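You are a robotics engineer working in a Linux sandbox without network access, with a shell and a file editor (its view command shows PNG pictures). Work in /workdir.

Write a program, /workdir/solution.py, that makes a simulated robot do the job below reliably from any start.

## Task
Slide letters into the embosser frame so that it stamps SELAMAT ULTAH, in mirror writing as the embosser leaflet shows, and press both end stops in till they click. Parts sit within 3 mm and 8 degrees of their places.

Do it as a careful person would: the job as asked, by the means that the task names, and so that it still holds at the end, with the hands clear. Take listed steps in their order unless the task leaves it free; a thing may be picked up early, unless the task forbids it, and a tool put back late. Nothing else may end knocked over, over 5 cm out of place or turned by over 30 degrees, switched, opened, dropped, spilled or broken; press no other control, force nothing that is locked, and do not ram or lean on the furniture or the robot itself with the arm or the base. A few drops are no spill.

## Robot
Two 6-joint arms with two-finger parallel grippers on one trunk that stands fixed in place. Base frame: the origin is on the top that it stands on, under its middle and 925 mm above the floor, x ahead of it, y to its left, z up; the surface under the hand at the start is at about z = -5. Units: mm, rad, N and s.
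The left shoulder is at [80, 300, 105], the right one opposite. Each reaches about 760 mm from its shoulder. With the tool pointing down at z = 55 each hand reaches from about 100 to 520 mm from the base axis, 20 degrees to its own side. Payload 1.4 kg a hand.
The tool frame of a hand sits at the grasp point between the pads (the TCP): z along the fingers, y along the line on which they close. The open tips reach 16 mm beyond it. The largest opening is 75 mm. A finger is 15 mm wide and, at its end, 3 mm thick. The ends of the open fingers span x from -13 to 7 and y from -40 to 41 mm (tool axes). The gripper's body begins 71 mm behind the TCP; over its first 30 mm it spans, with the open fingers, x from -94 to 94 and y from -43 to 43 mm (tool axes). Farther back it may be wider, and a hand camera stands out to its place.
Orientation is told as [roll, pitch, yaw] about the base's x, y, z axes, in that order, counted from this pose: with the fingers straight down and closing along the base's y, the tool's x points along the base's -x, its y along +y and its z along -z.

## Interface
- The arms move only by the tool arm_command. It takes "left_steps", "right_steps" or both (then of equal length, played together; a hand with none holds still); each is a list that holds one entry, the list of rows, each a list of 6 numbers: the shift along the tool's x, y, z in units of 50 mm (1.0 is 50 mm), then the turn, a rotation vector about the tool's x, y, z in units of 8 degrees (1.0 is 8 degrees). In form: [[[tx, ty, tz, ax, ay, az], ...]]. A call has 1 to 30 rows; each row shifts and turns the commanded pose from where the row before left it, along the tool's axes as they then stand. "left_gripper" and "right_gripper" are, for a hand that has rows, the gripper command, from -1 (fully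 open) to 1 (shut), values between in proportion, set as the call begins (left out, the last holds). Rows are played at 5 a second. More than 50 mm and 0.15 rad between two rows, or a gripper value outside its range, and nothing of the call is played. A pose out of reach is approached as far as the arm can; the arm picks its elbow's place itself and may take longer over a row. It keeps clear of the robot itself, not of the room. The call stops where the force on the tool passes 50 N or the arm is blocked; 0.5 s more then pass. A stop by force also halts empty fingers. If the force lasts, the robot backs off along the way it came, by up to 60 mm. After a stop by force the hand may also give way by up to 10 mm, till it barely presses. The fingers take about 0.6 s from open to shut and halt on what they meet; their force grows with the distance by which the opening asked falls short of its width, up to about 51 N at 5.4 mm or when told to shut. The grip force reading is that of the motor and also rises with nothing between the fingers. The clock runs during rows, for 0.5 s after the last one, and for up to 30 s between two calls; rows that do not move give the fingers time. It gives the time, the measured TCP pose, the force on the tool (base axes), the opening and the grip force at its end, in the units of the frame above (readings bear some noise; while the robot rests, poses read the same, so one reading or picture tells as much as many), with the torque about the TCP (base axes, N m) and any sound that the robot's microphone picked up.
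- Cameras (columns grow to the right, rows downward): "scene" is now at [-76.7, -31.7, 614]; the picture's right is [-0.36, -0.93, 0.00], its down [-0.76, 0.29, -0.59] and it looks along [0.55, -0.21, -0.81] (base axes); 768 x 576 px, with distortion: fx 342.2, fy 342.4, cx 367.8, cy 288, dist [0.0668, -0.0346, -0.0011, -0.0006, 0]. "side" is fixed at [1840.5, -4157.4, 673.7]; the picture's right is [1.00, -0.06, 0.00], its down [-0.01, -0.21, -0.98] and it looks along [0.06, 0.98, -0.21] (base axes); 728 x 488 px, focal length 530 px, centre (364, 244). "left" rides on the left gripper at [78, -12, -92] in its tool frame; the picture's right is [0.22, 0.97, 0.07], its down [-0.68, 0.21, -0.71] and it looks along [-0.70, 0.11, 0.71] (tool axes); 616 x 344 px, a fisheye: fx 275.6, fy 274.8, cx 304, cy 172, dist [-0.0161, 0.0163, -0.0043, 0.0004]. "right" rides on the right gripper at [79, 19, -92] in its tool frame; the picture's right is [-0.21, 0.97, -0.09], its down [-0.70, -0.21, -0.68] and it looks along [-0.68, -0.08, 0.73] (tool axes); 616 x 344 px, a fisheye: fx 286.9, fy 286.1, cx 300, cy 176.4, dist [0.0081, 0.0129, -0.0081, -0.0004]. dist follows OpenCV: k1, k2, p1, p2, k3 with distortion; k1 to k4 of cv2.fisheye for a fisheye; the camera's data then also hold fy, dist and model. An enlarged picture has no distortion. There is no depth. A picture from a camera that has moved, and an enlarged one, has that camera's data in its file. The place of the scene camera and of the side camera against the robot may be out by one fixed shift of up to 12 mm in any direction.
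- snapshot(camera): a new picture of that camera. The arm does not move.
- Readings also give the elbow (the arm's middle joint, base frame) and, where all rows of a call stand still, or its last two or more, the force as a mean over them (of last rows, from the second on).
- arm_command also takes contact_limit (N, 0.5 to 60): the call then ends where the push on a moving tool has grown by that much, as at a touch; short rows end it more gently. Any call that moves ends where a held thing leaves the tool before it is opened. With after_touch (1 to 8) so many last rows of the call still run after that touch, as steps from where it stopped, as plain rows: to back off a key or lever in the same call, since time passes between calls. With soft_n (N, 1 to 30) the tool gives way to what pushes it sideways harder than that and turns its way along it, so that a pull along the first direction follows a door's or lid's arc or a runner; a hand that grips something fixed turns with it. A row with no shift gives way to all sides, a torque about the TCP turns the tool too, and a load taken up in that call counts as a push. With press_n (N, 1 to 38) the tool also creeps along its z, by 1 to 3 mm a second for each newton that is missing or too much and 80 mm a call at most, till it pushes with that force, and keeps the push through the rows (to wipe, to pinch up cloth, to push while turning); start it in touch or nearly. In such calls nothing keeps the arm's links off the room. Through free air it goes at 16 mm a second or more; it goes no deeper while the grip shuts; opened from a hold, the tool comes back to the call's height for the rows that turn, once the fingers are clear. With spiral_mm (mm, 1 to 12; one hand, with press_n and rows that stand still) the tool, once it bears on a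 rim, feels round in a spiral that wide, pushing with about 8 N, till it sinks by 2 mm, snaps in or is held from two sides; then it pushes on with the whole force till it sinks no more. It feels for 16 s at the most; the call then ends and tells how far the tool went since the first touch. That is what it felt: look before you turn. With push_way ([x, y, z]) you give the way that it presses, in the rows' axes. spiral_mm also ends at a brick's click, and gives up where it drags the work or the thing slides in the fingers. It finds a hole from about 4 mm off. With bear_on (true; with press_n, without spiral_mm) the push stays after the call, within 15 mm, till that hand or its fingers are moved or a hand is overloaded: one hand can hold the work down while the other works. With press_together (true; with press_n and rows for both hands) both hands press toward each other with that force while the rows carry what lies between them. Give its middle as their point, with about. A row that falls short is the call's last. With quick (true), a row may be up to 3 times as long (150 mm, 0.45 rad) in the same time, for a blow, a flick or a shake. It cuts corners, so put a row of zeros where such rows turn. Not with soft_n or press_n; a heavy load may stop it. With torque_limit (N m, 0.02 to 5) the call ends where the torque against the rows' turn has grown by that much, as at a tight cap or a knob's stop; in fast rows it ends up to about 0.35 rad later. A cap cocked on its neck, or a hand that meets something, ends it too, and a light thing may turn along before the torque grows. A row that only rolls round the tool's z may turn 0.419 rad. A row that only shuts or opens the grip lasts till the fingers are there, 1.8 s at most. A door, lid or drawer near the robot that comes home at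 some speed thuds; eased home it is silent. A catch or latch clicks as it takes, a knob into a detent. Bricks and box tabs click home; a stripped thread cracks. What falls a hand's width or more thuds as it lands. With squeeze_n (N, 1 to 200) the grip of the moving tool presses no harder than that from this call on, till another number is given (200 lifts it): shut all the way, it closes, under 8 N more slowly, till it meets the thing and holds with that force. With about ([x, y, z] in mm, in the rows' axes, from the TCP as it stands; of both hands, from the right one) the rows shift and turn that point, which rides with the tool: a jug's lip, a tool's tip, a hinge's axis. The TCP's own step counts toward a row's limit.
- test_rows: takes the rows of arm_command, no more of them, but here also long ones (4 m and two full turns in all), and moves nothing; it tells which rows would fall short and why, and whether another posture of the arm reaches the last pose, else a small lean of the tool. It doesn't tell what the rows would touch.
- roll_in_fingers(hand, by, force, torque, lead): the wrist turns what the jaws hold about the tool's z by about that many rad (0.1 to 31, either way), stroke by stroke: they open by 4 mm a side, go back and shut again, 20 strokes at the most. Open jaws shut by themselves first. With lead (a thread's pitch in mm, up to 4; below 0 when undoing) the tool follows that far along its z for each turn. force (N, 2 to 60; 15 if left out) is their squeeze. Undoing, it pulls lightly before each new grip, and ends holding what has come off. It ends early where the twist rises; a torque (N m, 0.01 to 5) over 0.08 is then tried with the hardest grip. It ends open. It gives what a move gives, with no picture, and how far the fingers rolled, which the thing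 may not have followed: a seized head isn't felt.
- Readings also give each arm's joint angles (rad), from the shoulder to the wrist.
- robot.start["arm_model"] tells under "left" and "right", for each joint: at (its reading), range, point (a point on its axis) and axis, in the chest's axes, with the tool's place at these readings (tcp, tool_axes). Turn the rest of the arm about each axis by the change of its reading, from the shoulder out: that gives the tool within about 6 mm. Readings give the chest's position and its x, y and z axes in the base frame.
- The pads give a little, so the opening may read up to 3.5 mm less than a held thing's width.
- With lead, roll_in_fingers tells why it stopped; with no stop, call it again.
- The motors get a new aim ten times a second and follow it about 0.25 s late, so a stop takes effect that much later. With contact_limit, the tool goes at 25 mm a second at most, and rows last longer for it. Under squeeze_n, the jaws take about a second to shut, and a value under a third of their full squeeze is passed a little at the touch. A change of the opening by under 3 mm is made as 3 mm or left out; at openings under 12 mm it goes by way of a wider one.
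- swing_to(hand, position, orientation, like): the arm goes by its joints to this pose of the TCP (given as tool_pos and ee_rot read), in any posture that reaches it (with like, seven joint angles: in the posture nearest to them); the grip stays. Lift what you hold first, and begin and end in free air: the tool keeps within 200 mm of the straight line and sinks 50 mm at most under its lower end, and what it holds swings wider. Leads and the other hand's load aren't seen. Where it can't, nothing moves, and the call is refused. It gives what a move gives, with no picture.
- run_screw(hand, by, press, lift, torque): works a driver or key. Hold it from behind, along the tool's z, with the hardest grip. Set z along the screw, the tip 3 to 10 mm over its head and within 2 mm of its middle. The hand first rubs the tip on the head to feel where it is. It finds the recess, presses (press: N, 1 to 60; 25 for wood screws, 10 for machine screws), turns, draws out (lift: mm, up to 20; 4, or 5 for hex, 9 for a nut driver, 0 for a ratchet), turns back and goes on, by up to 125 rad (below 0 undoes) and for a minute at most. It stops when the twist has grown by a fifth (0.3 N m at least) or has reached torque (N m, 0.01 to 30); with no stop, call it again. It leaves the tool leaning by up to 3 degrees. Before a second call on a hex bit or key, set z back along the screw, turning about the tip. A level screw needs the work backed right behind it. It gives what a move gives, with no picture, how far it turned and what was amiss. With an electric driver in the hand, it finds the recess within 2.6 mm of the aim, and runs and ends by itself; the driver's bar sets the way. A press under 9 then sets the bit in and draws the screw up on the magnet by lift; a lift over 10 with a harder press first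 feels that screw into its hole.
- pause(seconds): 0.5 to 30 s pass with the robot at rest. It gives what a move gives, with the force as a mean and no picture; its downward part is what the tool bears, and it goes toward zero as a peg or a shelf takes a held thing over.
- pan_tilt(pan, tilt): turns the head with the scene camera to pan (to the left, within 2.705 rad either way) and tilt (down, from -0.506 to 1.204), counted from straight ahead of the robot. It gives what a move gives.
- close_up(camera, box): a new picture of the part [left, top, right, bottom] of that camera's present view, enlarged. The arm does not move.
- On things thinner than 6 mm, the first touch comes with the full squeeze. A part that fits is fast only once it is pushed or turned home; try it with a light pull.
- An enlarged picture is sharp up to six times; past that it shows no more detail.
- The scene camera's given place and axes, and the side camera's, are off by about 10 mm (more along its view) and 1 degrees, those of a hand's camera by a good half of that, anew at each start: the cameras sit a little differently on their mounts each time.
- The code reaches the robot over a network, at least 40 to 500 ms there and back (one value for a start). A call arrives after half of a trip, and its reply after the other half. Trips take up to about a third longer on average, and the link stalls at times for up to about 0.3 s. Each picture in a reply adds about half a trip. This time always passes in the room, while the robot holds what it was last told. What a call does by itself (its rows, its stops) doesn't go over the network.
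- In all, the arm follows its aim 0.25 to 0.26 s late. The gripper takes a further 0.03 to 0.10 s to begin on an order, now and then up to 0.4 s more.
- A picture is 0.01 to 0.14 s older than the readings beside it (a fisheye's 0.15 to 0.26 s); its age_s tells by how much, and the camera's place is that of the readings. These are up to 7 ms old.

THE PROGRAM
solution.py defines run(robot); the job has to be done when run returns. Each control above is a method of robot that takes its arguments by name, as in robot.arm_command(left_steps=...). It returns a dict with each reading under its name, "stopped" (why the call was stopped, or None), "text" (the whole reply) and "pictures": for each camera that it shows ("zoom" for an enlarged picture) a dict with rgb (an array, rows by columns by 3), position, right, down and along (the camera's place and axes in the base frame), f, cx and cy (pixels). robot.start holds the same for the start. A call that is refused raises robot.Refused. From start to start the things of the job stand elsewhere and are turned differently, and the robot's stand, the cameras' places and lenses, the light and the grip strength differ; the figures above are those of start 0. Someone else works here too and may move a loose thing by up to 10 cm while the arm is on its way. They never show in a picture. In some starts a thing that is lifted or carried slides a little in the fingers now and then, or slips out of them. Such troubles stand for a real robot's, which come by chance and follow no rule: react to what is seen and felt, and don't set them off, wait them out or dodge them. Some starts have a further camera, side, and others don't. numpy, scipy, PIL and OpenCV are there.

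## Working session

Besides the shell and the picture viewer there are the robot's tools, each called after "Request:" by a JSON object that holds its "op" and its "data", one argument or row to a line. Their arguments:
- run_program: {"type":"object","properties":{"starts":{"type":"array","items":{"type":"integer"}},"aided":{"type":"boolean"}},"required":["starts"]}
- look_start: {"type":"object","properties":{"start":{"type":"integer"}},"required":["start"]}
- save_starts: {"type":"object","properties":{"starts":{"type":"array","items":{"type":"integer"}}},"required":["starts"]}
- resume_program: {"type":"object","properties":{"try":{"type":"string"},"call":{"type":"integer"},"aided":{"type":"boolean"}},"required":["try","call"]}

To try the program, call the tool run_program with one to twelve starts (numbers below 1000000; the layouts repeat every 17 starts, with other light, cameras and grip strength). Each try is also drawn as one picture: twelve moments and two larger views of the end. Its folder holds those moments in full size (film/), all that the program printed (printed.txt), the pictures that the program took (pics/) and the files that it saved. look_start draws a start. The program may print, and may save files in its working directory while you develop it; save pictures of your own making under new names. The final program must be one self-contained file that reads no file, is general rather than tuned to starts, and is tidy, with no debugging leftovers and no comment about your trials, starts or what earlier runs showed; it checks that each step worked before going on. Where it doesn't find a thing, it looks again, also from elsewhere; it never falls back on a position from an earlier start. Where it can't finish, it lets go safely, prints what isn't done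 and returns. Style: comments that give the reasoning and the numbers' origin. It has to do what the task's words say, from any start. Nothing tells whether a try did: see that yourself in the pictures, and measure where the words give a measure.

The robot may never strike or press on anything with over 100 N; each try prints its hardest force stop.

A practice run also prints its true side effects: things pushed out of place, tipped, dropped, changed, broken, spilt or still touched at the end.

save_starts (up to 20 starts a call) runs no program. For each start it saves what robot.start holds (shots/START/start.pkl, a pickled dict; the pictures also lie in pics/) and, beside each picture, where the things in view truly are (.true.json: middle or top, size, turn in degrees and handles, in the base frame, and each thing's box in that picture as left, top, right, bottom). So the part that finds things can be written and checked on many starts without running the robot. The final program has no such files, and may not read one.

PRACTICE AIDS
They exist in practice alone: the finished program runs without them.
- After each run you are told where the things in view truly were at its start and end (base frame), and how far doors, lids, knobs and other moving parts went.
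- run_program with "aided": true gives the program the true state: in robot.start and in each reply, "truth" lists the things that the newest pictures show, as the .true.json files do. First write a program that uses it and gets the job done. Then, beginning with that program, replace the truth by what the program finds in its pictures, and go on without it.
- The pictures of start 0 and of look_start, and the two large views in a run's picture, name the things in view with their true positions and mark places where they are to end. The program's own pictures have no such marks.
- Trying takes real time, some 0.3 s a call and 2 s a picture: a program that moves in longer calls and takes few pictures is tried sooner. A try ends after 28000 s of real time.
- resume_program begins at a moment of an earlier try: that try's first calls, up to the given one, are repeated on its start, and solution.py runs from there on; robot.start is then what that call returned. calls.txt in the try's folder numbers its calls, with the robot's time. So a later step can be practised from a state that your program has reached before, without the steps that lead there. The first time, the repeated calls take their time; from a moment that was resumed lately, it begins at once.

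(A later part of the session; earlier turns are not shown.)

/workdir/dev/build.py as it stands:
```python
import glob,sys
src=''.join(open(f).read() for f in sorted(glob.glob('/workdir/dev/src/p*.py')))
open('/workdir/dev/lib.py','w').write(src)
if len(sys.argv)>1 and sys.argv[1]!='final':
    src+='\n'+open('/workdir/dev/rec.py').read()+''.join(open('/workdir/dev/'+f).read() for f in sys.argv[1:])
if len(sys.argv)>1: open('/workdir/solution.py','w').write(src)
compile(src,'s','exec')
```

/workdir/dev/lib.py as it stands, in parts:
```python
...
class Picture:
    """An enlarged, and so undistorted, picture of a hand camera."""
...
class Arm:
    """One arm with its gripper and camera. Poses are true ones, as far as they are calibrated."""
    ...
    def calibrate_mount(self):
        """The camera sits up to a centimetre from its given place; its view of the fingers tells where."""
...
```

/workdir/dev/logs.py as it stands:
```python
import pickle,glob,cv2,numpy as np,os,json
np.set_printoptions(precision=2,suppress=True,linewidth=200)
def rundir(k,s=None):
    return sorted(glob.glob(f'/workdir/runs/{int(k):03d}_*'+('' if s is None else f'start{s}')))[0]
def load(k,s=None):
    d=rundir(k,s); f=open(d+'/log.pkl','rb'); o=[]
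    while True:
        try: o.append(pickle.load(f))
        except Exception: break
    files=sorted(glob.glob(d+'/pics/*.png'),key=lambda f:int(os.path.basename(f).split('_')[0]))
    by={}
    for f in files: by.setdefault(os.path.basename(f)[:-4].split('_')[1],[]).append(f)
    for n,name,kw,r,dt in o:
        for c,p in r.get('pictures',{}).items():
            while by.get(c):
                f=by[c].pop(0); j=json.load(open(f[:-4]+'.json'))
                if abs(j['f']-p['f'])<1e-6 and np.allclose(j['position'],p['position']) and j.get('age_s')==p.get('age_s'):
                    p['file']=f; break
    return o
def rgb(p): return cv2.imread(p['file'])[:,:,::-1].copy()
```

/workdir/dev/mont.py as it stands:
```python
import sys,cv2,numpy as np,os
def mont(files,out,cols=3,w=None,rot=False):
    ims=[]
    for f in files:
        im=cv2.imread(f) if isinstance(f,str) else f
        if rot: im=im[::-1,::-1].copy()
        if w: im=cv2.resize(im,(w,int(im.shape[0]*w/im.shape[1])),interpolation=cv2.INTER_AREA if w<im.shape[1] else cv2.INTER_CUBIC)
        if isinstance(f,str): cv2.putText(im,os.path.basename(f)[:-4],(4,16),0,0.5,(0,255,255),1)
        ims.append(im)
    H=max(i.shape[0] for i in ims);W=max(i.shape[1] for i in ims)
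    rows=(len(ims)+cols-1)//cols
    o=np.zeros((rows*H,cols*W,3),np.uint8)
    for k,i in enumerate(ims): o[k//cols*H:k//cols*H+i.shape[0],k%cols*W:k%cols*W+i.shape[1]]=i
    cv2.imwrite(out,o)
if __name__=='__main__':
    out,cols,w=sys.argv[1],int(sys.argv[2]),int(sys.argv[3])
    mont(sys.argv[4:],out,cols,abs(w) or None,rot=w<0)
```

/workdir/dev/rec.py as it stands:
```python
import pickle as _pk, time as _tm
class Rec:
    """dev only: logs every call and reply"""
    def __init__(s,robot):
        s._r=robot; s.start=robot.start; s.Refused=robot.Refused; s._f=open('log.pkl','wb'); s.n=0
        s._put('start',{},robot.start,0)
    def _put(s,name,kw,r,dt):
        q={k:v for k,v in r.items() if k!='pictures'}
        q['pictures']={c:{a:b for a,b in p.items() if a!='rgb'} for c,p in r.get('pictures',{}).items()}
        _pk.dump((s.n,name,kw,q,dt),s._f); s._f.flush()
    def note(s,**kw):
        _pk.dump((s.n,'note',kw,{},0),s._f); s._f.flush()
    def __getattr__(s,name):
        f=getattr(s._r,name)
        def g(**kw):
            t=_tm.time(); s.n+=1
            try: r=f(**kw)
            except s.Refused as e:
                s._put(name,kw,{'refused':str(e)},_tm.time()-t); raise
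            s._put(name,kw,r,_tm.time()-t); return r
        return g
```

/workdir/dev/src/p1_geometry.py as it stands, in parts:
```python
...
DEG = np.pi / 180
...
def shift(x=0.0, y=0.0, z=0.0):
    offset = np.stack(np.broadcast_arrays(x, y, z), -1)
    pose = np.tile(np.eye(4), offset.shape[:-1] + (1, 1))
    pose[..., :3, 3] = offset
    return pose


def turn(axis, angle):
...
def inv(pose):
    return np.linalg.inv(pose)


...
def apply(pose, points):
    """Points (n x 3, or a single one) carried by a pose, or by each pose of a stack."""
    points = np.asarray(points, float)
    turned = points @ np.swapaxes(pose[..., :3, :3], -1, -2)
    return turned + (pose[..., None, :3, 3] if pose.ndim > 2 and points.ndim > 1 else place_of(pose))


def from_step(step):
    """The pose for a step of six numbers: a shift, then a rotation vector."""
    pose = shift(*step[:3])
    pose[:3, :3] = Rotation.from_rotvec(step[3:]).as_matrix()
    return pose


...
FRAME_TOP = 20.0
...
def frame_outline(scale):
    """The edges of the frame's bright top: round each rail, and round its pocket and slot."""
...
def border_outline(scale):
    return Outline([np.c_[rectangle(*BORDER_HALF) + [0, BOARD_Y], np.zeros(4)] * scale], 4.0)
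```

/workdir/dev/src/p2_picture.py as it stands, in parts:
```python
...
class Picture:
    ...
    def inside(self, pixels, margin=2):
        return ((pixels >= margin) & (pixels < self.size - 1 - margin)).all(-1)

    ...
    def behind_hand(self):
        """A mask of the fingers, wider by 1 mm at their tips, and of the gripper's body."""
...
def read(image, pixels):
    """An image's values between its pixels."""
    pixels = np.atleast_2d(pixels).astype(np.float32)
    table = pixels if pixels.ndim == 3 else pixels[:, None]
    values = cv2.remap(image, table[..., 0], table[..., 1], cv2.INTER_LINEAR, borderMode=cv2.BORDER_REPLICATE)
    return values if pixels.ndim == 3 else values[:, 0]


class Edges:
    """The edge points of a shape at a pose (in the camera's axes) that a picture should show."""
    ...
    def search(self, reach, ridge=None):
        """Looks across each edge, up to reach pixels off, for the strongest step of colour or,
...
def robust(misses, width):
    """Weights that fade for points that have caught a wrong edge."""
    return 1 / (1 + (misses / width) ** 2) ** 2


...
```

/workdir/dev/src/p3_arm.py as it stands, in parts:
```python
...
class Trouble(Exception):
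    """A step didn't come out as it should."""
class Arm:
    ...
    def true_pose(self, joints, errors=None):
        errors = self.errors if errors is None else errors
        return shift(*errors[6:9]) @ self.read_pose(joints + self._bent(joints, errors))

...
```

Request:
{"op": "run_program", "data": {
  "starts": [0,2,3,10,13,21],
  "aided": true
}}

```text
start 0: the program ran to its end; ended at 84 s after 56 calls; force stops 0; side effects: none; picture: runs/006_start0/film.png
truly, at the start (base frame, mm): letter s tile middle [365.0, 113.0, 21.0], turned 98.0 degrees; letter e tile middle [179.0, -221.0, 21.0], turned -156.0 degrees; letter l tile middle [494.0, -303.0, 21.0], turned 20.0 degrees; letter a tile middle [323.0, 10.0, 21.0], turned -114.0 degrees; letter m tile middle [471.0, -45.0, 21.0], turned -31.0 degrees; letter a tile middle [205.0, -123.0, 21.0], turned 63.0 degrees; letter t tile middle [223.0, -277.0, 21.0], turned 178.0 degrees; letter u tile middle [273.0, 197.0, 21.0], turned -159.0 degrees; letter a tile middle [408.0, -390.0, 21.0], turned -45.0 degrees; letter l tile middle [483.0, -101.0, 21.0], turned -147.0 degrees; letter t tile middle [438.0, -140.0, 21.0], turned 156.0 degrees; letter h tile middle [437.0, -89.0, 21.0], turned 112.0 degrees; end stop middle [464.0, 71.0, 19.0], turned 126.0 degrees; end stop middle [382.0, 5.0, 19.0], turned 100.0 degrees; letter f tile middle [326.0, -348.0, 21.0], turned -89.0 degrees; embosser board middle [334.0, -122.0, 7.0], turned -89.0 degrees
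truly, at the end (base frame, mm): letter s tile middle [365.0, 113.0, 21.0], turned 98.0 degrees; letter e tile middle [179.0, -221.0, 21.0], turned -156.0 degrees; letter l tile middle [494.0, -303.0, 21.0], turned 20.0 degrees; letter a tile middle [323.0, 10.0, 21.0], turned -114.0 degrees; letter m tile middle [471.0, -45.0, 21.0], turned -31.0 degrees; letter a tile middle [205.0, -123.0, 21.0], turned 63.0 degrees; letter t tile middle [223.0, -277.0, 21.0], turned 178.0 degrees; letter u tile middle [273.0, 197.0, 21.0], turned -159.0 degrees; letter l tile middle [483.0, -101.0, 21.0], turned -147.0 degrees; letter t tile middle [438.0, -140.0, 21.0], turned 156.0 degrees; letter h tile middle [437.0, -89.0, 21.0], turned 112.0 degrees; end stop middle [464.0, 71.0, 19.0], turned 126.0 degrees; end stop middle [382.0, 5.0, 19.0], turned 100.0 degrees; letter f tile middle [326.0, -348.0, 21.0], turned -89.0 degrees; embosser frame middle [302.0, -122.0, 20.0], turned -89.0 degrees; embosser board middle [334.0, -122.0, 7.0], turned -89.0 degrees
True [-1.53  -5.751 -0.951  0.007  0.01   0.006]
[-0.  5.  4.  4.  0. -0.]
[-3. -5. -2. -0.  0. -5.]
[-3. -3.  0. -5.  0.  3.]
[-1. -4. -7.  2. -3.  3.]
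[ 0. -3. -8. -0. -0.  5.]
[-0.  2.  1.  0.  4. -3.]
[-4. -7. -7. -1.  7.  4.]
[-1. -4. -7. -4.  2. -1.]
[ 4. -1. -4. -3. -3.  1.]
[ 0. -0.  1. -7. -1. -4.]
[ 3. -3. -0.  3. -0.  3.]
[  1.  -8.   2. -13.  -0.  -2.]
True [-1.188e+00 -4.423e+00 -5.633e+00 -5.000e-03 -8.000e-03 -1.000e-03]
[ 0. -0. -5.  0.  0.  0.]
[-2. -5. -4. -0. -0. -2.]
[ 3.  3.  5. -3. -2. -1.]
[ 0. -3. -9.  4.  1.  4.]
[ 1.  3.  4. -0.  0.  2.]
[-0. -0.  2. -1. -3. -4.]
[ 0.  2. -2. -2. -1.  3.]
[ 0. -2.  0. -0.  3.  2.]
[ -6.  -7. -10.   1.  -0.   2.]
[-0.  1. -2.  1.  0. -2.]
[-2. -5. -0. -4. -0. -2.]
[ 4. -8. -4. -6.  0. -1.]

start 2: the program ran to its end; ended at 85 s after 56 calls; force stops 0; side effects: none; picture: runs/006_start2/film.png
truly, at the start (base frame, mm): letter s tile middle [417.0, -207.0, 17.0], turned -72.0 degrees; letter e tile middle [484.0, 210.0, 17.0], turned -23.0 degrees; letter l tile middle [232.0, -290.0, 17.0], turned 42.0 degrees; letter a tile middle [353.0, -338.0, 17.0], turned 73.0 degrees; letter m tile middle [453.0, 98.0, 17.0], turned 90.0 degrees; letter a tile middle [576.0, 133.0, 6.0], turned -79.0 degrees; letter t tile middle [479.0, -268.0, 17.0], turned 22.0 degrees; letter u tile middle [521.0, 181.0, 17.0], turned -173.0 degrees; letter a tile middle [489.0, -23.0, 17.0], turned 159.0 degrees; letter l tile middle [269.0, 64.0, 17.0], turned 88.0 degrees; letter t tile middle [187.0, -120.0, 6.0], turned 134.0 degrees; letter h tile middle [432.0, -82.0, 17.0], turned -92.0 degrees; end stop middle [482.0, -137.0, 16.0], turned 104.0 degrees; end stop middle [269.0, -56.0, 16.0], turned 2.0 degrees; letter f tile middle [361.0, -218.0, 17.0], turned -94.0 degrees; letter k tile middle [386.0, 180.0, 17.0], turned -94.0 degrees
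truly, at the end (base frame, mm): letter s tile middle [417.0, -207.0, 17.0], turned -72.0 degrees; letter e tile middle [484.0, 210.0, 17.0], turned -23.0 degrees; letter l tile middle [232.0, -290.0, 17.0], turned 42.0 degrees; letter a tile middle [353.0, -338.0, 17.0], turned 73.0 degrees; letter m tile middle [453.0, 98.0, 17.0], turned 90.0 degrees; letter a tile middle [576.0, 133.0, 6.0], turned -79.0 degrees; letter t tile middle [479.0, -268.0, 17.0], turned 22.0 degrees; letter u tile middle [521.0, 181.0, 17.0], turned -173.0 degrees; letter a tile middle [489.0, -23.0, 17.0], turned 159.0 degrees; letter l tile middle [269.0, 64.0, 17.0], turned 88.0 degrees; letter t tile middle [187.0, -120.0, 6.0], turned 134.0 degrees; letter h tile middle [432.0, -82.0, 17.0], turned -92.0 degrees; end stop middle [482.0, -137.0, 16.0], turned 104.0 degrees; end stop middle [269.0, -56.0, 16.0], turned 2.0 degrees; letter f tile middle [361.0, -218.0, 17.0], turned -94.0 degrees; letter k tile middle [386.0, 180.0, 17.0], turned -94.0 degrees
True [ 3.690e-01  1.053e+00 -8.213e+00 -5.000e-03  9.000e-03 -6.000e-03]
[ 0. -7. -7. -7. -0.  0.]
[ 3. -2.  2. -0. -0.  5.]
[ 1. -1.  3. -4. -0. -5.]
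[-1. -3. -8.  2. -1. -2.]
[-0. -5. -5. -0. -0. -1.]
[ 0. -3. -0.  0. -1. -7.]
[-0.  0. -2.  1. -5. -5.]
[-2.  2.  5.  1. -2. -2.]
[ 1. -4. -7.  3. -3.  1.]
[-0.  1.  1. -4. -0. -3.]
[-1. -2.  0.  3. -0. -2.]
[  1. -12.   2.  -5.   0.   1.]
True [-6.730e-01 -7.211e+00 -6.510e-01  4.000e-03 -1.100e-02 -1.000e-03]
[-0.  2.  2.  7. -0. -0.]
[-1. -2.  0. -0. -0. -1.]
[ 1.  1.  4. -3. -0. -2.]
[ 2.  1.  0. -2. -1. -3.]
[-5.  0. -0. -0.  0.  3.]
[-0. -4. -7. -2. -3.  0.]
[ 1.  1.  1.  3. -3. -1.]
[-3. -4. -6. -4. -5.  2.]
[-0. -6. -9.  1. -2. -1.]
[-0. -1. -2. -1.  2.  0.]
[-2. -9. -0.  7. -0.  1.]
[ 8. -1.  0. -5. -2.  4.]

start 3: the program ran to its end; ended at 69 s after 56 calls; force stops 0; side effects: none; picture: runs/006_start3/film.png
truly, at the start (base frame, mm): letter s tile middle [504.0, -256.0, 14.0], turned -51.0 degrees; letter e tile middle [206.0, -92.0, 14.0], turned 37.0 degrees; letter l tile middle [504.0, -69.0, 14.0], turned -36.0 degrees; letter a tile middle [418.0, -206.0, 14.0], turned -61.0 degrees; letter m tile middle [524.0, -166.0, 14.0], turned -124.0 degrees; letter a tile middle [418.0, -8.0, 14.0], turned -4.0 degrees; letter t tile middle [508.0, 13.0, 14.0], turned 66.0 degrees; letter u tile middle [441.0, -386.0, 14.0], turned -119.0 degrees; letter a tile middle [212.0, -211.0, 14.0], turned -25.0 degrees; letter l tile middle [167.0, 48.0, 0.0], turned -136.0 degrees; letter t tile middle [240.0, -316.0, 14.0], turned -60.0 degrees; letter h tile middle [477.0, 69.0, 14.0], turned -80.0 degrees; end stop middle [397.0, 53.0, 12.0], turned -33.0 degrees; end stop middle [318.0, 205.0, 12.0], turned 114.0 degrees; letter f tile middle [356.0, -326.0, 14.0], turned -89.0 degrees; rice vinegar bottle middle [360.0,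 432.0, 111.0], turned 76.0 degrees
truly, at the end (base frame, mm): letter s tile middle [504.0, -256.0, 14.0], turned -51.0 degrees; letter e tile middle [206.0, -92.0, 14.0], turned 37.0 degrees; letter l tile middle [504.0, -69.0, 14.0], turned -36.0 degrees; letter a tile middle [418.0, -206.0, 14.0], turned -61.0 degrees; letter m tile middle [524.0, -166.0, 14.0], turned -124.0 degrees; letter a tile middle [418.0, -8.0, 14.0], turned -4.0 degrees; letter t tile middle [508.0, 13.0, 14.0], turned 66.0 degrees; letter u tile middle [441.0, -386.0, 14.0], turned -119.0 degrees; letter a tile middle [212.0, -211.0, 14.0], turned -25.0 degrees; letter l tile middle [167.0, 48.0, 0.0], turned -136.0 degrees; letter t tile middle [240.0, -316.0, 14.0], turned -60.0 degrees; letter h tile middle [477.0, 69.0, 14.0], turned -80.0 degrees; end stop middle [397.0, 53.0, 12.0], turned -33.0 degrees; end stop middle [318.0, 205.0, 12.0], turned 114.0 degrees; letter f tile middle [356.0, -326.0, 14.0], turned -89.0 degrees; rice vinegar bottle middle [360.0, 432.0, 111.0], turned 76.0 degrees
True [-3.503e+00 -2.000e-03 -5.270e-01 -1.000e-03  5.000e-03 -3.000e-03]
[ 0.  4.  2.  5.  0. -0.]
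[ 2. -8. -2. -0.  0.  2.]
[ 1.  5.  8. -1. -0. -3.]
[ 0.  4. -3. -2. -0.  1.]
[ 2. -5. -8. -0. -0.  2.]
[ 0. -1.  3. -6.  1.  1.]
[ 3. -4. -9.  0. -4. -3.]
[ 0. -0.  3.  2.  0.  2.]
[-0. -0.  3. -5.  3. -1.]
[ 0.  1.  0. -1.  4.  2.]
[-3.  3. -0. -3. -0. -1.]
[ -4.  -9.  12. -23.   0.  -9.]
True [-2.316e+00  8.600e-02 -9.116e+00 -1.300e-02 -5.000e-03 -0.000e+00]
[-0. -3. -7. -4. -0. -0.]
[  3. -10.  -4.   0.  -0.  -0.]
[-3.  5. 10. -2. -0.  5.]
[-3. -4. -5. -0. -4. -1.]
[-5.  1. -1. -0. -0.  2.]
[ -0.  -6. -12.  10.  -4.   5.]
[ 2.  7. 11. 11. -4. -1.]
[-2. -1.  4.  4. -6. -6.]
[ 0. -7. -9.  5.  0.  1.]
[ 0. -1.  1. -3.  3. -9.]
[ 0.  2. -0. -1. -0. -3.]
[ -8.  -5.  -5.   4.  -0. -15.]

start 10: the program ran to its end; ended at 78 s after 56 calls; force stops 0; side effects: none; picture: runs/006_start10/film.png
truly, at the start (base frame, mm): letter s tile middle [496.0, -183.0, 15.0], turned -24.0 degrees; letter e tile middle [445.0, 14.0, 15.0], turned 14.0 degrees; letter l tile middle [380.0, -215.0, 15.0], turned -110.0 degrees; letter a tile middle [526.0, 89.0, 15.0], turned -15.0 degrees; letter m tile middle [530.0, -96.0, 15.0], turned -23.0 degrees; letter a tile middle [481.0, 33.0, 15.0], turned -4.0 degrees; letter t tile middle [254.0, 162.0, 15.0], turned -48.0 degrees; letter u tile middle [365.0, 223.0, 15.0], turned -12.0 degrees; letter a tile middle [485.0, -38.0, 15.0], turned 71.0 degrees; letter l tile middle [253.0, -110.0, 15.0], turned 12.0 degrees; letter t tile middle [302.0, -320.0, 15.0], turned -149.0 degrees; letter h tile middle [263.0, -175.0, 15.0], turned -16.0 degrees; end stop middle [497.0, -274.0, 13.0], turned -136.0 degrees; end stop middle [583.0, -173.0, 2.0], turned 69.0 degrees; letter f tile middle [400.0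, -297.0, 15.0], turned -84.0 degrees; letter k tile middle [360.0, 111.0, 15.0], turned -84.0 degrees
truly, at the end (base frame, mm): letter s tile middle [496.0, -183.0, 15.0], turned -24.0 degrees; letter e tile middle [445.0, 14.0, 15.0], turned 14.0 degrees; letter l tile middle [380.0, -215.0, 15.0], turned -110.0 degrees; letter a tile middle [526.0, 89.0, 15.0], turned -15.0 degrees; letter m tile middle [530.0, -96.0, 15.0], turned -23.0 degrees; letter a tile middle [481.0, 33.0, 15.0], turned -4.0 degrees; letter t tile middle [254.0, 162.0, 15.0], turned -48.0 degrees; letter u tile middle [365.0, 223.0, 15.0], turned -12.0 degrees; letter a tile middle [485.0, -38.0, 15.0], turned 71.0 degrees; letter l tile middle [253.0, -110.0, 15.0], turned 12.0 degrees; letter t tile middle [302.0, -320.0, 15.0], turned -149.0 degrees; letter h tile middle [263.0, -175.0, 15.0], turned -16.0 degrees; end stop middle [497.0, -274.0, 13.0], turned -136.0 degrees; end stop middle [583.0, -173.0, 2.0], turned 69.0 degrees; letter f tile middle [400.0, -297.0, 15.0], turned -84.0 degrees; letter k tile middle [360.0, 111.0, 15.0], turned -84.0 degrees
True [ 3.5   -2.792 -3.905  0.004  0.008  0.009]
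[ 0.  2. -3. -5. -0.  2.]
[-3.  1.  6.  0. -0. -1.]
[-1. -2.  4. -0.  0.  4.]
[  3.  -2. -11.   1.  -0.  -3.]
[ -4. -10. -11.   0.  -0.  -0.]
[ 0. -2. -1.  2.  1.  3.]
[-1.  3.  4.  7.  5.  1.]
[ 1.  1.  4. -1. -3. -2.]
[ 0.  3.  2. -5. -1.  0.]
[ 0. -4. -5. -0.  3. -0.]
[ 1. -2. -0.  2. -0. -1.]
[-4. -9. -1. -6. -0. -4.]
True [-8.350e-01 -4.592e+00  5.890e+00 -9.000e-03 -2.000e-03  2.000e-03]
[ 0.  6.  4. -7. -0. -0.]
[  5. -11.  -8.  -0.  -0.   7.]
[-1. -2. -1. -1. -0.  2.]
[ 0. -4. -6. -3.  1. -1.]
[ 2. -5. -5. -0.  0. -5.]
[-0. -2. -0. -2.  1. -4.]
[-1.  4.  1. -4.  1.  3.]
[ 1. -2. -4. -7.  3.  2.]
[-1.  0. -4.  8. -3.  3.]
[ -0.   1.   9. -13.  -1.   4.]
[ 1. -3. -0.  5. -0. -1.]
[ -4.  -9. -10.   3.   0.  -4.]

start 13: the program ran to its end; ended at 96 s after 56 calls; force stops 0; side effects: none; picture: runs/006_start13/film.png
truly, at the start (base frame, mm): letter s tile middle [441.0, -61.0, 17.0], turned 75.0 degrees; letter e tile middle [495.0, -122.0, 17.0], turned -170.0 degrees; letter l tile middle [498.0, 344.0, 17.0], turned -121.0 degrees; letter a tile middle [486.0, -161.0, 17.0], turned 131.0 degrees; letter m tile middle [264.0, -187.0, 17.0], turned 107.0 degrees; letter a tile middle [440.0, 56.0, 17.0], turned -174.0 degrees; letter t tile middle [519.0, 190.0, 17.0], turned 166.0 degrees; letter u tile middle [272.0, 181.0, 17.0], turned -50.0 degrees; letter a tile middle [345.0, -68.0, 17.0], turned 73.0 degrees; letter l tile middle [505.0, -45.0, 17.0], turned 11.0 degrees; letter t tile middle [255.0, 43.0, 17.0], turned 80.0 degrees; letter h tile middle [325.0, 327.0, 17.0], turned 114.0 degrees; end stop middle [423.0, -180.0, 15.0], turned 15.0 degrees; end stop middle [511.0, 133.0, 15.0], turned 47.0 degrees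; letter k tile middle [391.0, 255.0, 17.0], turned -95.0 degrees; letter f tile middle [360.0, -129.0, 17.0], turned -95.0 degrees
truly, at the end (base frame, mm): letter s tile middle [441.0, -61.0, 17.0], turned 75.0 degrees; letter e tile middle [495.0, -122.0, 17.0], turned -170.0 degrees; letter l tile middle [498.0, 344.0, 17.0], turned -121.0 degrees; letter a tile middle [486.0, -161.0, 17.0], turned 131.0 degrees; letter m tile middle [264.0, -187.0, 17.0], turned 107.0 degrees; letter a tile middle [440.0, 56.0, 17.0], turned -174.0 degrees; letter t tile middle [519.0, 190.0, 17.0], turned 166.0 degrees; letter u tile middle [272.0, 181.0, 17.0], turned -50.0 degrees; letter a tile middle [345.0, -68.0, 17.0], turned 73.0 degrees; letter l tile middle [505.0, -45.0, 17.0], turned 11.0 degrees; letter t tile middle [255.0, 43.0, 17.0], turned 80.0 degrees; letter h tile middle [325.0, 327.0, 17.0], turned 114.0 degrees; end stop middle [423.0, -180.0, 15.0], turned 15.0 degrees; end stop middle [511.0, 133.0, 15.0], turned 47.0 degrees; letter k tile middle [391.0, 255.0, 17.0], turned -95.0 degrees; letter f tile middle [360.0, -129.0, 17.0], turned -95.0 degrees
True [-9.523e+00  7.670e-01  7.930e+00 -6.000e-03  1.000e-02 -2.000e-03]
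[-0.  0. -9. -4. -0. -2.]
[-1. -3. -1.  0. -0. -1.]
[-4. -0. -1. -1.  0.  6.]
[-1.  2.  0. -3. -0.  2.]
[-2. 10.  7. -0. -0.  4.]
[-0.  2.  3.  0. -3. -1.]
[-5. -2. -6. -4.  5.  4.]
[-2. -8. -4. -2. -4. -2.]
[ 0.  4.  5. -7. -5. -4.]
[-0.  3.  0. -5.  1.  1.]
[-1.  0. -0.  2. -0. -6.]
[ -4.  -5.   1. -10.  -2.  -9.]
True [-5.115e+00 -5.208e+00 -5.624e+00 -2.000e-03 -6.000e-03 -1.200e-02]
[ 0. -1. -5. -4.  0.  0.]
[ 2. -4.  5.  0. -0.  5.]
[-1. -3.  0.  1. -1. -2.]
[-0. -4. -9.  4. -2. -2.]
[-0. -3. -7.  0. -0. -3.]
[ 0. -4. -4.  5. -3.  0.]
[ -1.  -2. -11.  -9.  -3.   1.]
[ 1.  1.  6.  6. -3.  3.]
[ 4. -1. -1. -0. -5. -0.]
[-0. -4. -5.  1. -2.  4.]
[ 2. -3.  0.  1. -0.  6.]
[-1. -7.  1. -9. -2. -1.]

start 21: the program ran to its end; ended at 90 s after 56 calls; force stops 0; side effects: none; picture: runs/006_start21/film.png
truly, at the start (base frame, mm): letter s tile middle [231.0, -182.0, 20.0], turned -156.0 degrees; letter e tile middle [350.0, 458.0, 20.0], turned 25.0 degrees; letter l tile middle [484.0, 103.0, 20.0], turned 60.0 degrees; letter a tile middle [446.0, 147.0, 20.0], turned 152.0 degrees; letter m tile middle [138.0, -24.0, 8.0], turned 179.0 degrees; letter a tile middle [469.0, 276.0, 20.0], turned 104.0 degrees; letter t tile middle [429.0, -79.0, 20.0], turned 15.0 degrees; letter u tile middle [352.0, 262.0, 20.0], turned -17.0 degrees; letter a tile middle [373.0, -21.0, 20.0], turned 112.0 degrees; letter l tile middle [440.0, -185.0, 20.0], turned -119.0 degrees; letter t tile middle [422.0, -12.0, 20.0], turned 166.0 degrees; letter h tile middle [176.0, 56.0, 20.0], turned 87.0 degrees; end stop middle [394.0, 67.0, 18.0], turned -48.0 degrees; end stop middle [232.0, 119.0, 18.0], turned 140.0 degrees; letter k tile middle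 [353.0, 319.0, 20.0], turned -97.0 degrees; embosser board middle [338.0, 107.0, 8.0], turned -97.0 degrees
truly, at the end (base frame, mm): letter s tile middle [231.0, -182.0, 20.0], turned -156.0 degrees; letter e tile middle [350.0, 458.0, 20.0], turned 25.0 degrees; letter l tile middle [484.0, 103.0, 20.0], turned 60.0 degrees; letter a tile middle [446.0, 147.0, 20.0], turned 152.0 degrees; letter m tile middle [138.0, -24.0, 8.0], turned 179.0 degrees; letter a tile middle [469.0, 276.0, 20.0], turned 104.0 degrees; letter t tile middle [429.0, -79.0, 20.0], turned 15.0 degrees; letter u tile middle [352.0, 262.0, 20.0], turned -17.0 degrees; letter a tile middle [373.0, -21.0, 20.0], turned 112.0 degrees; letter l tile middle [440.0, -185.0, 20.0], turned -119.0 degrees; letter t tile middle [422.0, -12.0, 20.0], turned 166.0 degrees; letter h tile middle [176.0, 56.0, 20.0], turned 87.0 degrees; end stop middle [394.0, 67.0, 18.0], turned -48.0 degrees; end stop middle [232.0, 119.0, 18.0], turned 140.0 degrees; letter k tile middle [353.0, 319.0, 20.0], turned -97.0 degrees; embosser frame middle [307.0, 111.0, 19.0], turned -97.0 degrees
True [-3.050e-01 -6.285e+00 -1.785e+00  2.000e-03  9.000e-03 -8.000e-03]
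[ 0.  6.  1.  2. -0. -0.]
[-1. -1.  3. -0.  0.  0.]
[-1.  1.  7. -6. -1.  1.]
[ 0. -3. -7.  4.  0. -1.]
[ 1. -8. -5. -0. -0. -0.]
[-0. -6. -6.  3. -1.  2.]
[ 2.  8.  7.  5. -3.  2.]
[-0. -2.  1.  0. -2. -0.]
[ 4. -1.  1. -4. -4.  2.]
[ 0.  4.  3. -6.  1. -2.]
[ 4. -3. -0.  5. -0.  6.]
[  3. -15.  -5. -13.  -2.  -4.]
True [-6.230e-01 -1.968e+00  9.271e+00  3.000e-03 -3.000e-03  6.000e-03]
[ 0. -4. -3.  3.  0.  0.]
[-2.  1.  2.  0.  0. -2.]
[-2. -2. -3.  3. -0.  2.]
[ 2.  4. -0. -4.  1. -5.]
[-2. -3. -8. -0.  0.  0.]
[-0. -3. -3.  2.  1.  1.]
[ 3.  5.  6.  5. -1. -2.]
[-2.  2.  1. -2. -3. -4.]
[-2. -1. -3. -3.  0.  0.]
[ 0. -4. -8.  3.  0. -2.]
[-2. -4. -0. -2. -0. -5.]
[  5.  -2.   8. -10.  -0.   0.]
```

```bash
cd /workdir/dev; ls ../runs/006_start2/pics | head -80; python3 mont.py ../view/a.png 5 -380 $(ls ../runs/006_start2/pics/*zoom.png | head -14)
```

```text
000_left.json
000_left.png
000_right.json
000_right.png
000_scene.json
000_scene.png
000_side.json
000_side.png
002_zoom.json
002_zoom.png
003_zoom.json
003_zoom.png
007_zoom.json
007_zoom.png
009_zoom.json
009_zoom.png
012_zoom.json
012_zoom.png
014_zoom.json
014_zoom.png
017_zoom.json
017_zoom.png
019_zoom.json
019_zoom.png
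022_zoom.json
022_zoom.png
024_zoom.json
024_zoom.png
027_zoom.json
027_zoom.png
029_zoom.json
029_zoom.png
032_zoom.json
032_zoom.png
034_zoom.json
034_zoom.png
036_zoom.json
036_zoom.png
037_zoom.json
037_zoom.png
041_zoom.json
041_zoom.png
044_zoom.json
044_zoom.png
046_zoom.json
046_zoom.png
049_zoom.json
049_zoom.png
051_zoom.json
051_zoom.png
054_zoom.json
054_zoom.png
056_zoom.json
056_zoom.png
059_zoom.json
059_zoom.png
061_zoom.json
061_zoom.png
064_zoom.json
064_zoom.png
066_zoom.json
066_zoom.png
069_zoom.json
069_zoom.png
```

View /workdir/view/a.png

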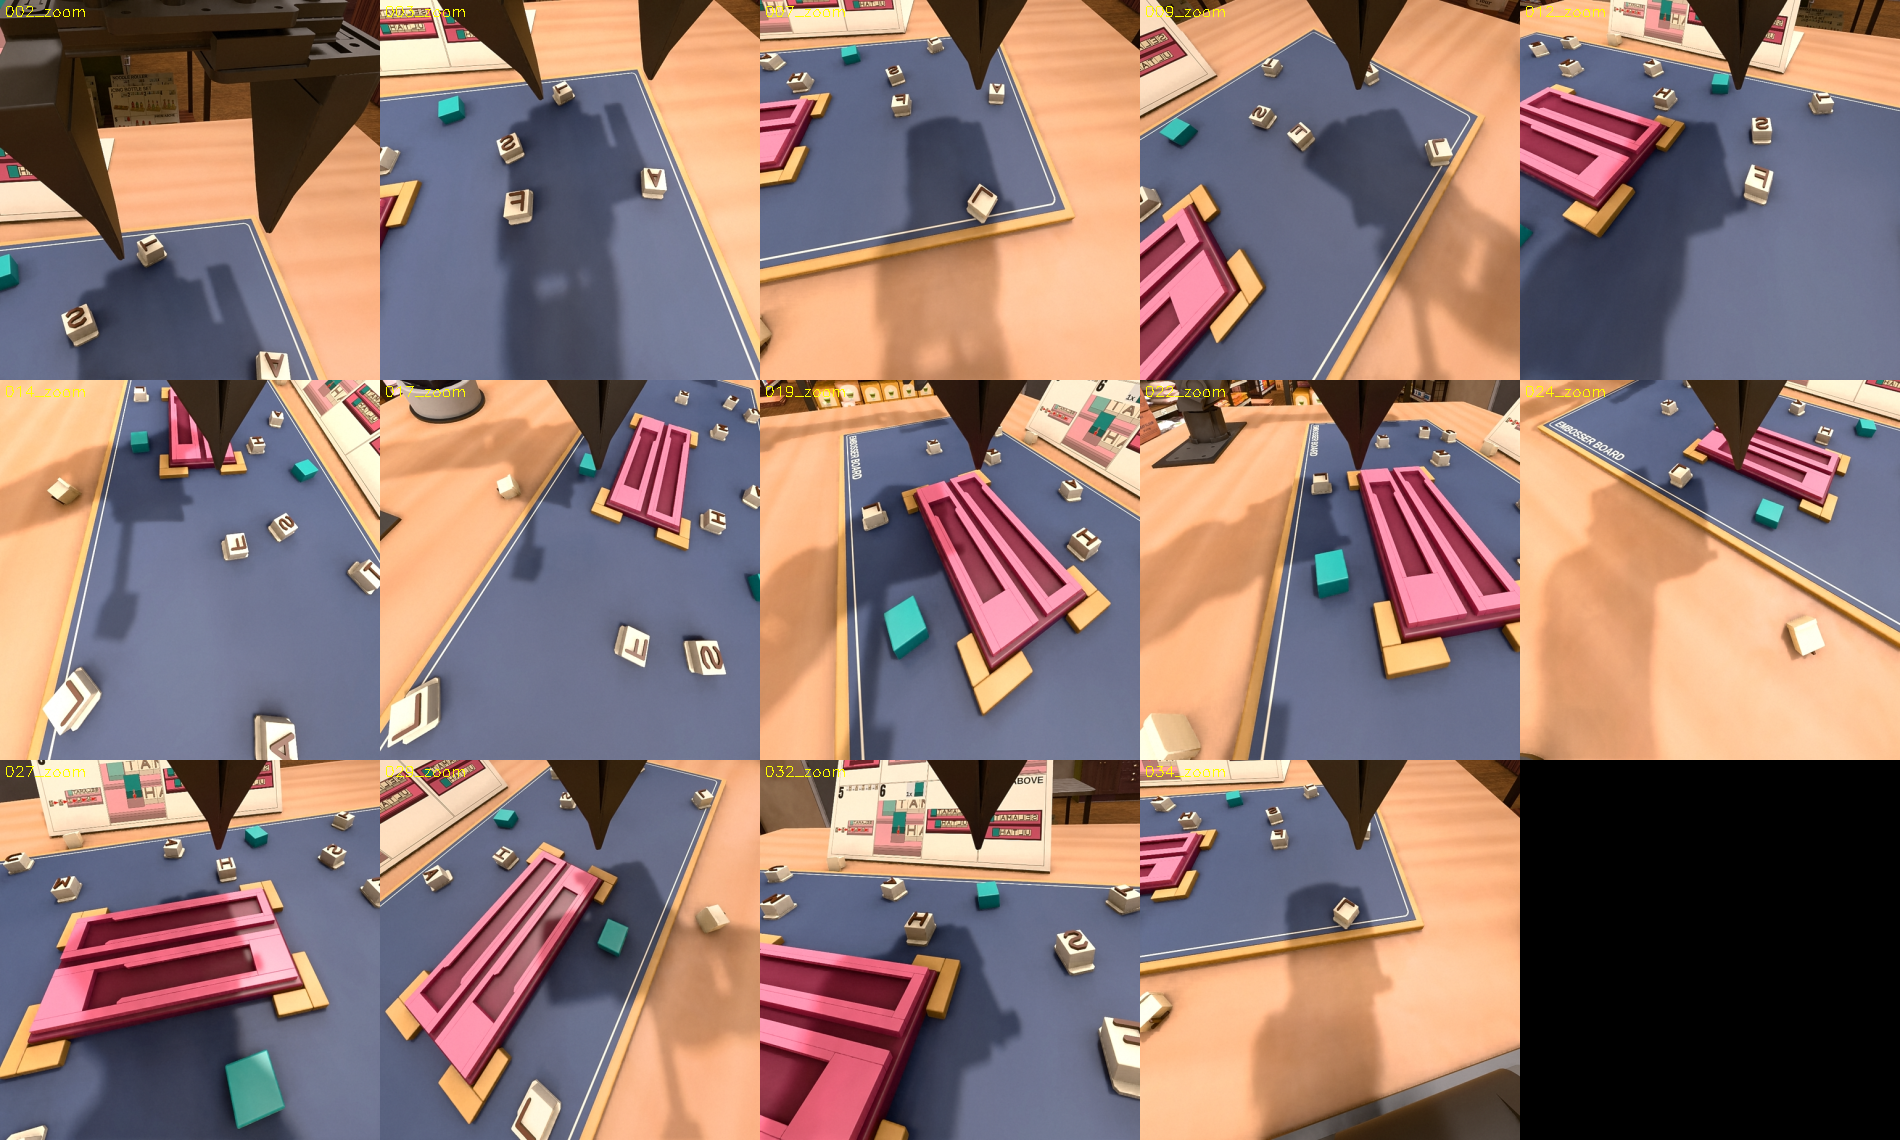

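```bash
cd /workdir/dev; cat > off.py <<'EOF'
from logs import *
import importlib, lib
from lib import *
class FakeRobot:
    def __init__(s,start):
        s.start=dict(start); s.start['pictures']={c:dict(p,rgb=rgb(p)) for c,p in start['pictures'].items() if 'file' in p}
def survey(run,start):
    """returns arms, list of pictures, truth"""
    L=load(run,start); R=FakeRobot(L[0][3])
    arms={n:Arm(R,n) for n in('left','right')}
    pics=[];truth={};last=None;seen=set()
    for n,name,kw,r,dt in L:
        for t in r.get('truth',[]) or []:
            truth[(t['name'],)+tuple(np.round(np.array(t.get('middle',t.get('top')))[:2]/15))]=t
        if name=='close_up':
            last=dict(r['pictures']['zoom']); last['rgb']=rgb(last)
            if kw['camera'] not in seen:
                seen.add(kw['camera']); R.close_up=lambda **k:{'pictures':{'zoom':last}}
                arms[kw['camera']].calibrate_mount()
        if name=='note' and 'survey' in kw:
            a=arms[kw['survey']]; a.joints=kw['joints']; a.gap=kw['gap']; p=Picture(last,a); p.cmd=kw['cmd']; p.file=last['file']; pics.append(p)
    return arms,pics,list(truth.values())
EOF
python3 -c "
from logs import *
L=load(6,2)
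for t in L[0][3]['truth']: print(t)
print(L[5][3].keys()); print(L[6][3].get('text'))
"
```

```text
{'name': 'letter s tile', 'centre': [417.0, -207.0, 17.0], 'size': [19.0, 25.0, 20.0], 'yaw': -72.0, 'tilt': 0, 'foot_top_z': [7.0, 27.0]}
{'name': 'letter e tile', 'centre': [484.0, 210.0, 17.0], 'size': [19.0, 25.0, 20.0], 'yaw': -23.0, 'tilt': 0, 'foot_top_z': [7.0, 27.0]}
{'name': 'letter l tile', 'centre': [232.0, -290.0, 17.0], 'size': [19.0, 25.0, 20.0], 'yaw': 42.0, 'tilt': 0, 'foot_top_z': [7.0, 27.0]}
{'name': 'letter a tile', 'centre': [353.0, -338.0, 17.0], 'size': [19.0, 25.0, 20.0], 'yaw': 73.0, 'tilt': 0, 'foot_top_z': [7.0, 27.0]}
{'name': 'letter m tile', 'centre': [453.0, 98.0, 17.0], 'size': [19.0, 25.0, 20.0], 'yaw': 90.0, 'tilt': 0, 'foot_top_z': [7.0, 27.0]}
{'name': 'letter a tile', 'centre': [576.0, 133.0, 6.0], 'size': [19.0, 25.0, 20.0], 'yaw': -79.0, 'tilt': 103, 'foot_top_z': [-8.0, 20.0]}
{'name': 'letter t tile', 'centre': [479.0, -268.0, 17.0], 'size': [19.0, 25.0, 20.0], 'yaw': 22.0, 'tilt': 0, 'foot_top_z': [7.0, 27.0]}
{'name': 'letter u tile', 'centre': [521.0, 181.0, 17.0], 'size': [19.0, 25.0, 20.0], 'yaw': -173.0, 'tilt': 0, 'foot_top_z': [7.0, 27.0]}
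{'name': 'letter a tile', 'centre': [489.0, -23.0, 17.0], 'size': [19.0, 25.0, 20.0], 'yaw': 159.0, 'tilt': 0, 'foot_top_z': [7.0, 27.0]}
{'name': 'letter l tile', 'centre': [269.0, 64.0, 17.0], 'size': [19.0, 25.0, 20.0], 'yaw': 88.0, 'tilt': 0, 'foot_top_z': [7.0, 27.0]}
{'name': 'letter t tile', 'centre': [187.0, -120.0, 6.0], 'size': [19.0, 25.0, 20.0], 'yaw': 134.0, 'tilt': 103, 'foot_top_z': [-8.0, 20.0]}
{'name': 'letter h tile', 'centre': [432.0, -82.0, 17.0], 'size': [19.0, 25.0, 20.0], 'yaw': -92.0, 'tilt': 0, 'foot_top_z': [7.0, 27.0]}
{'name': 'end stop', 'centre': [482.0, -137.0, 16.0], 'size': [21.0, 25.0, 17.0], 'yaw': 104.0, 'tilt': 0, 'foot_top_z': [7.0, 24.0]}
{'name': 'end stop', 'centre': [269.0, -56.0, 16.0], 'size': [21.0, 25.0, 17.0], 'yaw': 2.0, 'tilt': 0, 'foot_top_z': [7.0, 24.0]}
{'name': 'letter f tile', 'centre': [361.0, -218.0, 17.0], 'size': [19.0, 25.0, 20.0], 'yaw': -94.0, 'tilt': 0, 'foot_top_z': [7.0, 27.0]}
{'name': 'letter k tile', 'centre': [386.0, 180.0, 17.0], 'size': [19.0, 25.0, 20.0], 'yaw': -94.0, 'tilt': 0, 'foot_top_z': [7.0, 27.0]}
dict_keys(['stopped', 'text', 'time', 'left_tool_pos', 'left_ee_rot', 'left_ft_force', 'left_mean force', 'left_ft_torque', 'left_finger_gap', 'left_grasp_force', 'left_joint angles', 'left_elbow', 'right_tool_pos', 'right_ee_rot', 'right_ft_force', 'right_mean force', 'right_ft_torque', 'right_finger_gap', 'right_grasp_force', 'right_joint angles', 'right_elbow', "right joints allow a turn about the tool's z of", 'chest position', 'chest axes', 'head pan, tilt', 'truth', 'pictures'])
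time: 6.0
left_tool_pos: [397.2, 294.8, 108.6]
left_ee_rot: [-0.009, 0.016, 0.002]
left_ft_force: [-0.5, 0.2, -0.1]
left_mean force: [-0.28, -0.15, 0.03]
left_ft_torque: [-0.02, 0.0, 0.02]
left_finger_gap: 75.0
left_grasp_force: 0.0
left_joint angles: [0.01, 0.442, 0.0, 1.353, 1.363, 1.562, 0.01]
left_elbow: [193.0, 299.0, 343.9]
right_tool_pos: [279.8, -295.6, 129.6]
right_ee_rot: [0.0, -0.007, 0.0]
right_ft_force: [1.6, -0.9, 0.9]
right_mean force: [2.36, -0.21, 1.49]
right_ft_torque: [0.0, 0.03, 0.01]
right_finger_gap: 0.0
right_grasp_force: 46.1
right_joint angles: [0.017, -0.038, 0.0, 1.843, 1.328, 1.571, 0.017]
right_elbow: [70.0, -299.9, 368.9]
right joints allow a turn about the tool's z of: [2.094, -2.269]
chest position: [-0.0, 0.0, 104.9]
chest axes: [[1.0, 0.0, 0.0], [0.0, 1.0, 0.0], [0.0, 0.0, 1.0]]
head pan, tilt: [-0.159, 0.873]
```

```bash
cd /workdir/dev; python3 -c "
import json,glob,numpy as np
for s in range(17):
    T={}
    for f in glob.glob(f'../shots/{s}/**/*.true.json',recursive=True):
        j=json.load(open(f)); j=j if isinstance(j,list) else j.get('things',j)
        for t in j: T[(t['name'],tuple(t.get('centre',t.get('top',[]))))]=t
    b=[t for t in T.values() if 'board' in t['name'] and 'emb' in t['name']]; fr=[t for t in T.values() if 'frame' in t['name'] and 'emb' in t['name']]
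    print(s,[(t['centre'],t['size'],t['yaw']) for t in b+fr])
    for t in T.values():
        c=t.get('centre',t.get('top'))
        if 'tile' in t['name'] or 'stop' in t['name'] or t in b+fr: continue
        if c and abs(c[1])<900 and -200<c[0]<900: print('     ',t['name'],c,t.get('size'),t.get('yaw'),t.get('tilt'))
"
```

```text
0 [([334.0, -122.0, 7.0], [817.0, 355.0, 23.0], -89.0)]
1 [([315.0, 87.0, 3.0], [676.0, 294.0, 19.0], -96.0), ([288.0, 90.0, 13.0], [171.0, 82.0, 18.0], -96.0)]
      embosser leaflet [585.0, 59.0, 129.0] [401.0, 184.0, 272.0] -97.0 0
2 []
3 []
      rice vinegar bottle [360.0, 432.0, 111.0] [80.0, 76.0, 242.0] 76.0 0
4 [([338.0, 107.0, 8.0], [766.0, 333.0, 19.0], -97.0)]
5 []
6 [([335.0, -115.0, 16.0], [194.0, 93.0, 20.0], -91.0)]
7 []
8 []
9 [([358.0, -163.0, 4.0], [724.0, 314.0, 18.0], -96.0)]
10 []
11 []
12 []
      embosser leaflet [573.0, -171.0, 108.0] [387.0, 178.0, 233.0] -91.0 0
13 []
14 []
15 [([343.0, -126.0, 3.0], [702.0, 305.0, 19.0], -97.0)]
16 []
```

```bash
cd /workdir/dev; cat > src/p4_board.py <<'EOF'


# ---------------------------------------------------------------------------------------------
# The board and the frame, on which the arms are calibrated
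# ---------------------------------------------------------------------------------------------

# Colours are told by the ratios of the channels, which shadows and exposure leave alone.

def is_blue(rgb):
    return rgb[..., 2] > 1.12 * rgb[..., 0]


def is_pink(rgb):
    return (rgb[..., 0] > 1.25 * rgb[..., 1]) & (rgb[..., 2] > 1.02 * rgb[..., 1])


def white_lines(picture):
    """How far thin bright lines on blue stand out, at each pixel."""
    ground = cv2.morphologyEx(picture.rgb, cv2.MORPH_OPEN, np.ones((11, 11)))
    ridge = cv2.GaussianBlur((picture.rgb - ground)[..., 0], (0, 0), 1.0)
    return np.clip(ridge - 15, 0, None) * is_blue(ground)


class Board:
    """Where the board and the frame are, and how large the set is."""

    # x, y, z and yaw of the frame's seat; size across and in height; the frame's play in its seat.
    DOUBT = np.array([100, 100, 8, 0.3, 0.08, 0.1, 0.7, 0.7, 0.005])
    # The task gives 2 to 6 degrees and some millimetres for all errors of an arm together.
    ARM_DOUBT = np.r_[np.full(6, 0.03), np.full(3, 4.0), np.full(3, 0.05)]
    PICTURE_DOUBT = np.repeat([1.0, 0.005], 3)

    def __init__(self, pictures):
        """A first guess: the frame is the large pink patch in blue, facing the robot."""
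        x, y = np.meshgrid(np.arange(150.0, 560, 5), np.arange(-450.0, 451, 5), indexing="ij")
        pink, blue, seen = np.zeros((3, *x.shape))
        for picture in pictures:
            points = apply(inv(picture.camera), np.dstack([x, y, np.full_like(x, FRAME_TOP)]))
            pixels = picture.pixels(points)
            shown = picture.inside(pixels) & (points[..., Z] > 20)
            colours = read(picture.rgb, pixels)
            pink, blue, seen = pink + shown * is_pink(colours), blue + shown * is_blue(colours), seen + shown
        pink, blue = (cv2.blur(count / np.maximum(seen, 1), size) for count, size in ((pink, (34, 16)), (blue, (60, 44))))
        best = np.unravel_index((pink * np.minimum(blue, 0.25)).argmax(), x.shape)
        if pink[best] < 0.4 or blue[best] < 0.15:
            raise Trouble("the embosser frame isn't in view")
        self.guess = np.array([x[best], y[best], 5.0, -np.pi / 2, 1.0, 1.0, 0, 0, 0])
        self.values = self.guess.copy()

    @staticmethod
    def _poses(values):
        seat = shift(*values[:3]) @ turn(Z, values[3])
        return seat, seat @ shift(*values[6:8]) @ turn(Z, values[8])

    def calibrate(self, pictures, arms):
        """Fits the board, the arms' errors and a small correction for each picture, all at once, to
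        the white line and the frame's outline in all pictures."""
        shapes = border_outline(np.ones(3)), frame_outline(np.ones(3))
        doubt = np.r_[self.DOUBT, np.tile(self.ARM_DOUBT, len(arms)), np.tile(self.PICTURE_DOUBT, len(pictures))]
        guess = np.r_[self.guess, np.zeros(len(doubt) - 9)]
        values = np.concatenate([self.values, *(arm.errors for arm in arms), *(p.correction for p in pictures)])
        views = [(picture, picture.behind_hand(), (white_lines(picture), None),
                  np.r_[:9, 9 + 12 * arms.index(picture.arm) + np.r_[:12], 9 + 12 * len(arms) + 6 * k + np.r_[:6]])
                 for k, picture in enumerate(pictures)]
        for reach in (130, 90, 60, 40, 25, 16, 10, 6, 4, 2.5, 2):
            terms = []
            for picture, hidden, ridges, own in views:
                # The frame has many edges side by side, so it is left out until the line is close.
                for which in range(2 if reach <= 25 else 1):
                    def pose_for(change):
                        now = values[own] + change
                        camera = picture.arm.true_pose(picture.joints, now[9:21]) @ from_step(now[21:]) @ picture.arm.mount
                        return inv(camera) @ self._poses(now)[which] @ np.diag([*now[[4, 4, 5]], 1])
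                    edges = Edges(picture, shapes[which], pose_for(0), hidden).search(reach, ridges[which])
                    if len(edges.points):
                        terms.append((own, edges.weights, edges.misses(pose_for(0)), edges.slopes(pose_for, len(own))))
            change = np.zeros(len(values))
            for narrowing in (1, 1.5, 2, 3):
                matrix, vector = np.diag(doubt ** -2), (guess - values) / doubt ** 2
                for own, found, misses, slopes in terms:
                    weights = found * robust(misses - slopes @ change[own], reach / narrowing) / reach ** 2
                    matrix[np.ix_(own, own)] += slopes.T @ (slopes * weights[:, None])
                    vector[own] += slopes.T @ (weights * misses)
                change = np.linalg.solve(matrix, vector)
            values += change
        self.values = values[:9]
        for picture, _, _, own in views:
            picture.arm.errors, picture.correction = values[own[9:21]], values[own[21:]]
        return np.concatenate([(found > 0.25) & (np.abs(misses) < 1) for _, found, misses, _ in terms]).mean()
EOF
python3 build.py; cat > t_cal.py <<'EOF'
import sys,time
from off import *
from mont import mont
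def overlay(p,B):
    im=np.ascontiguousarray(p.rgb[:,:,::-1].astype(np.uint8))
    for w,sh in enumerate((border_outline(np.ones(3)),frame_outline(np.ones(3)))):
        e=Edges(p,sh,inv(p.camera)@B._poses(B.values)[w]@np.diag([*B.values[[4,4,5]],1]))
        for u in e.pixels: cv2.circle(im,tuple((u*16).astype(int)),16,(0,255,0),-1,shift=4)
    return im[::-1,::-1].copy()
if __name__=='__main__':
  for s in map(int,sys.argv[1:]):
    arms,pics,truth=survey(6,s); t=time.time()
    B=Board(pics); print(s,B.guess[:2]); sh=B.calibrate(pics,list(arms.values())); print(round(sh,2),round(time.time()-t,1),B.values.round(3),B.values[3]/DEG)
    for a in arms.values(): print(a.name,(a.errors[:6]/DEG),a.errors[6:9],a.errors[9:].round(3))
    C=np.array([p.correction for p in pics]); print('corr rms',np.sqrt((C**2).mean(0))/[1,1,1,DEG,DEG,DEG])
    print([(t['name'],t['centre'],t['size'],t['yaw']) for t in truth if 'emb' in t['name']])
    mont([overlay(p,B) for p in pics[1:13:2]],'../view/a.png',3)
EOF
sed -i "s/t.get('middle',t.get('top'))/t.get('centre',t.get('top'))/" off.py; python3 t_cal.py 0 2
```

```text
0 [ 305. -125.]
0.87 3.2 [ 283.   -122.65    3.93   -1.57    1.07    1.2    -1.41   -2.      0.  ] -89.70119708334065
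left [-0.43 -0.97  1.83  2.74 -1.35 -0.94] [-0.68 -1.85  0.03] [0.08 0.01 0.01]
right [-0.95 -0.6   1.74  3.88 -1.14  0.19] [0.72 1.84 0.24] [-0.01  0.05  0.06]
corr rms [0.82 0.65 0.47 0.32 0.23 0.15]
[('embosser board', [334.0, -122.0, 7.0], [817.0, 355.0, 23.0], -89.0), ('embosser frame', [302.0, -122.0, 20.0], [206.0, 99.0, 21.0], -89.0)]
2 [350. -35.]
0.9 3.3 [360.59  -2.61   6.32  -1.58   0.94   1.05  -0.62  -2.12  -0.  ] -90.46744744807519
left [ 3.3  -0.58  0.88  3.16  1.16  0.47] [3.6  0.13 1.06] [0.03 0.04 0.05]
right [ 3.64 -0.22 -1.41 -4.2   0.77 -0.4 ] [-3.62 -0.19 -1.39] [0.04 0.04 0.03]
corr rms [0.84 0.59 0.86 0.29 0.2  0.17]
[('embosser frame', [354.0, -18.0, 16.0], [182.0, 87.0, 18.0], -94.0), ('embosser board', [383.0, -19.0, 5.0], [720.0, 313.0, 20.0], -94.0)]
```

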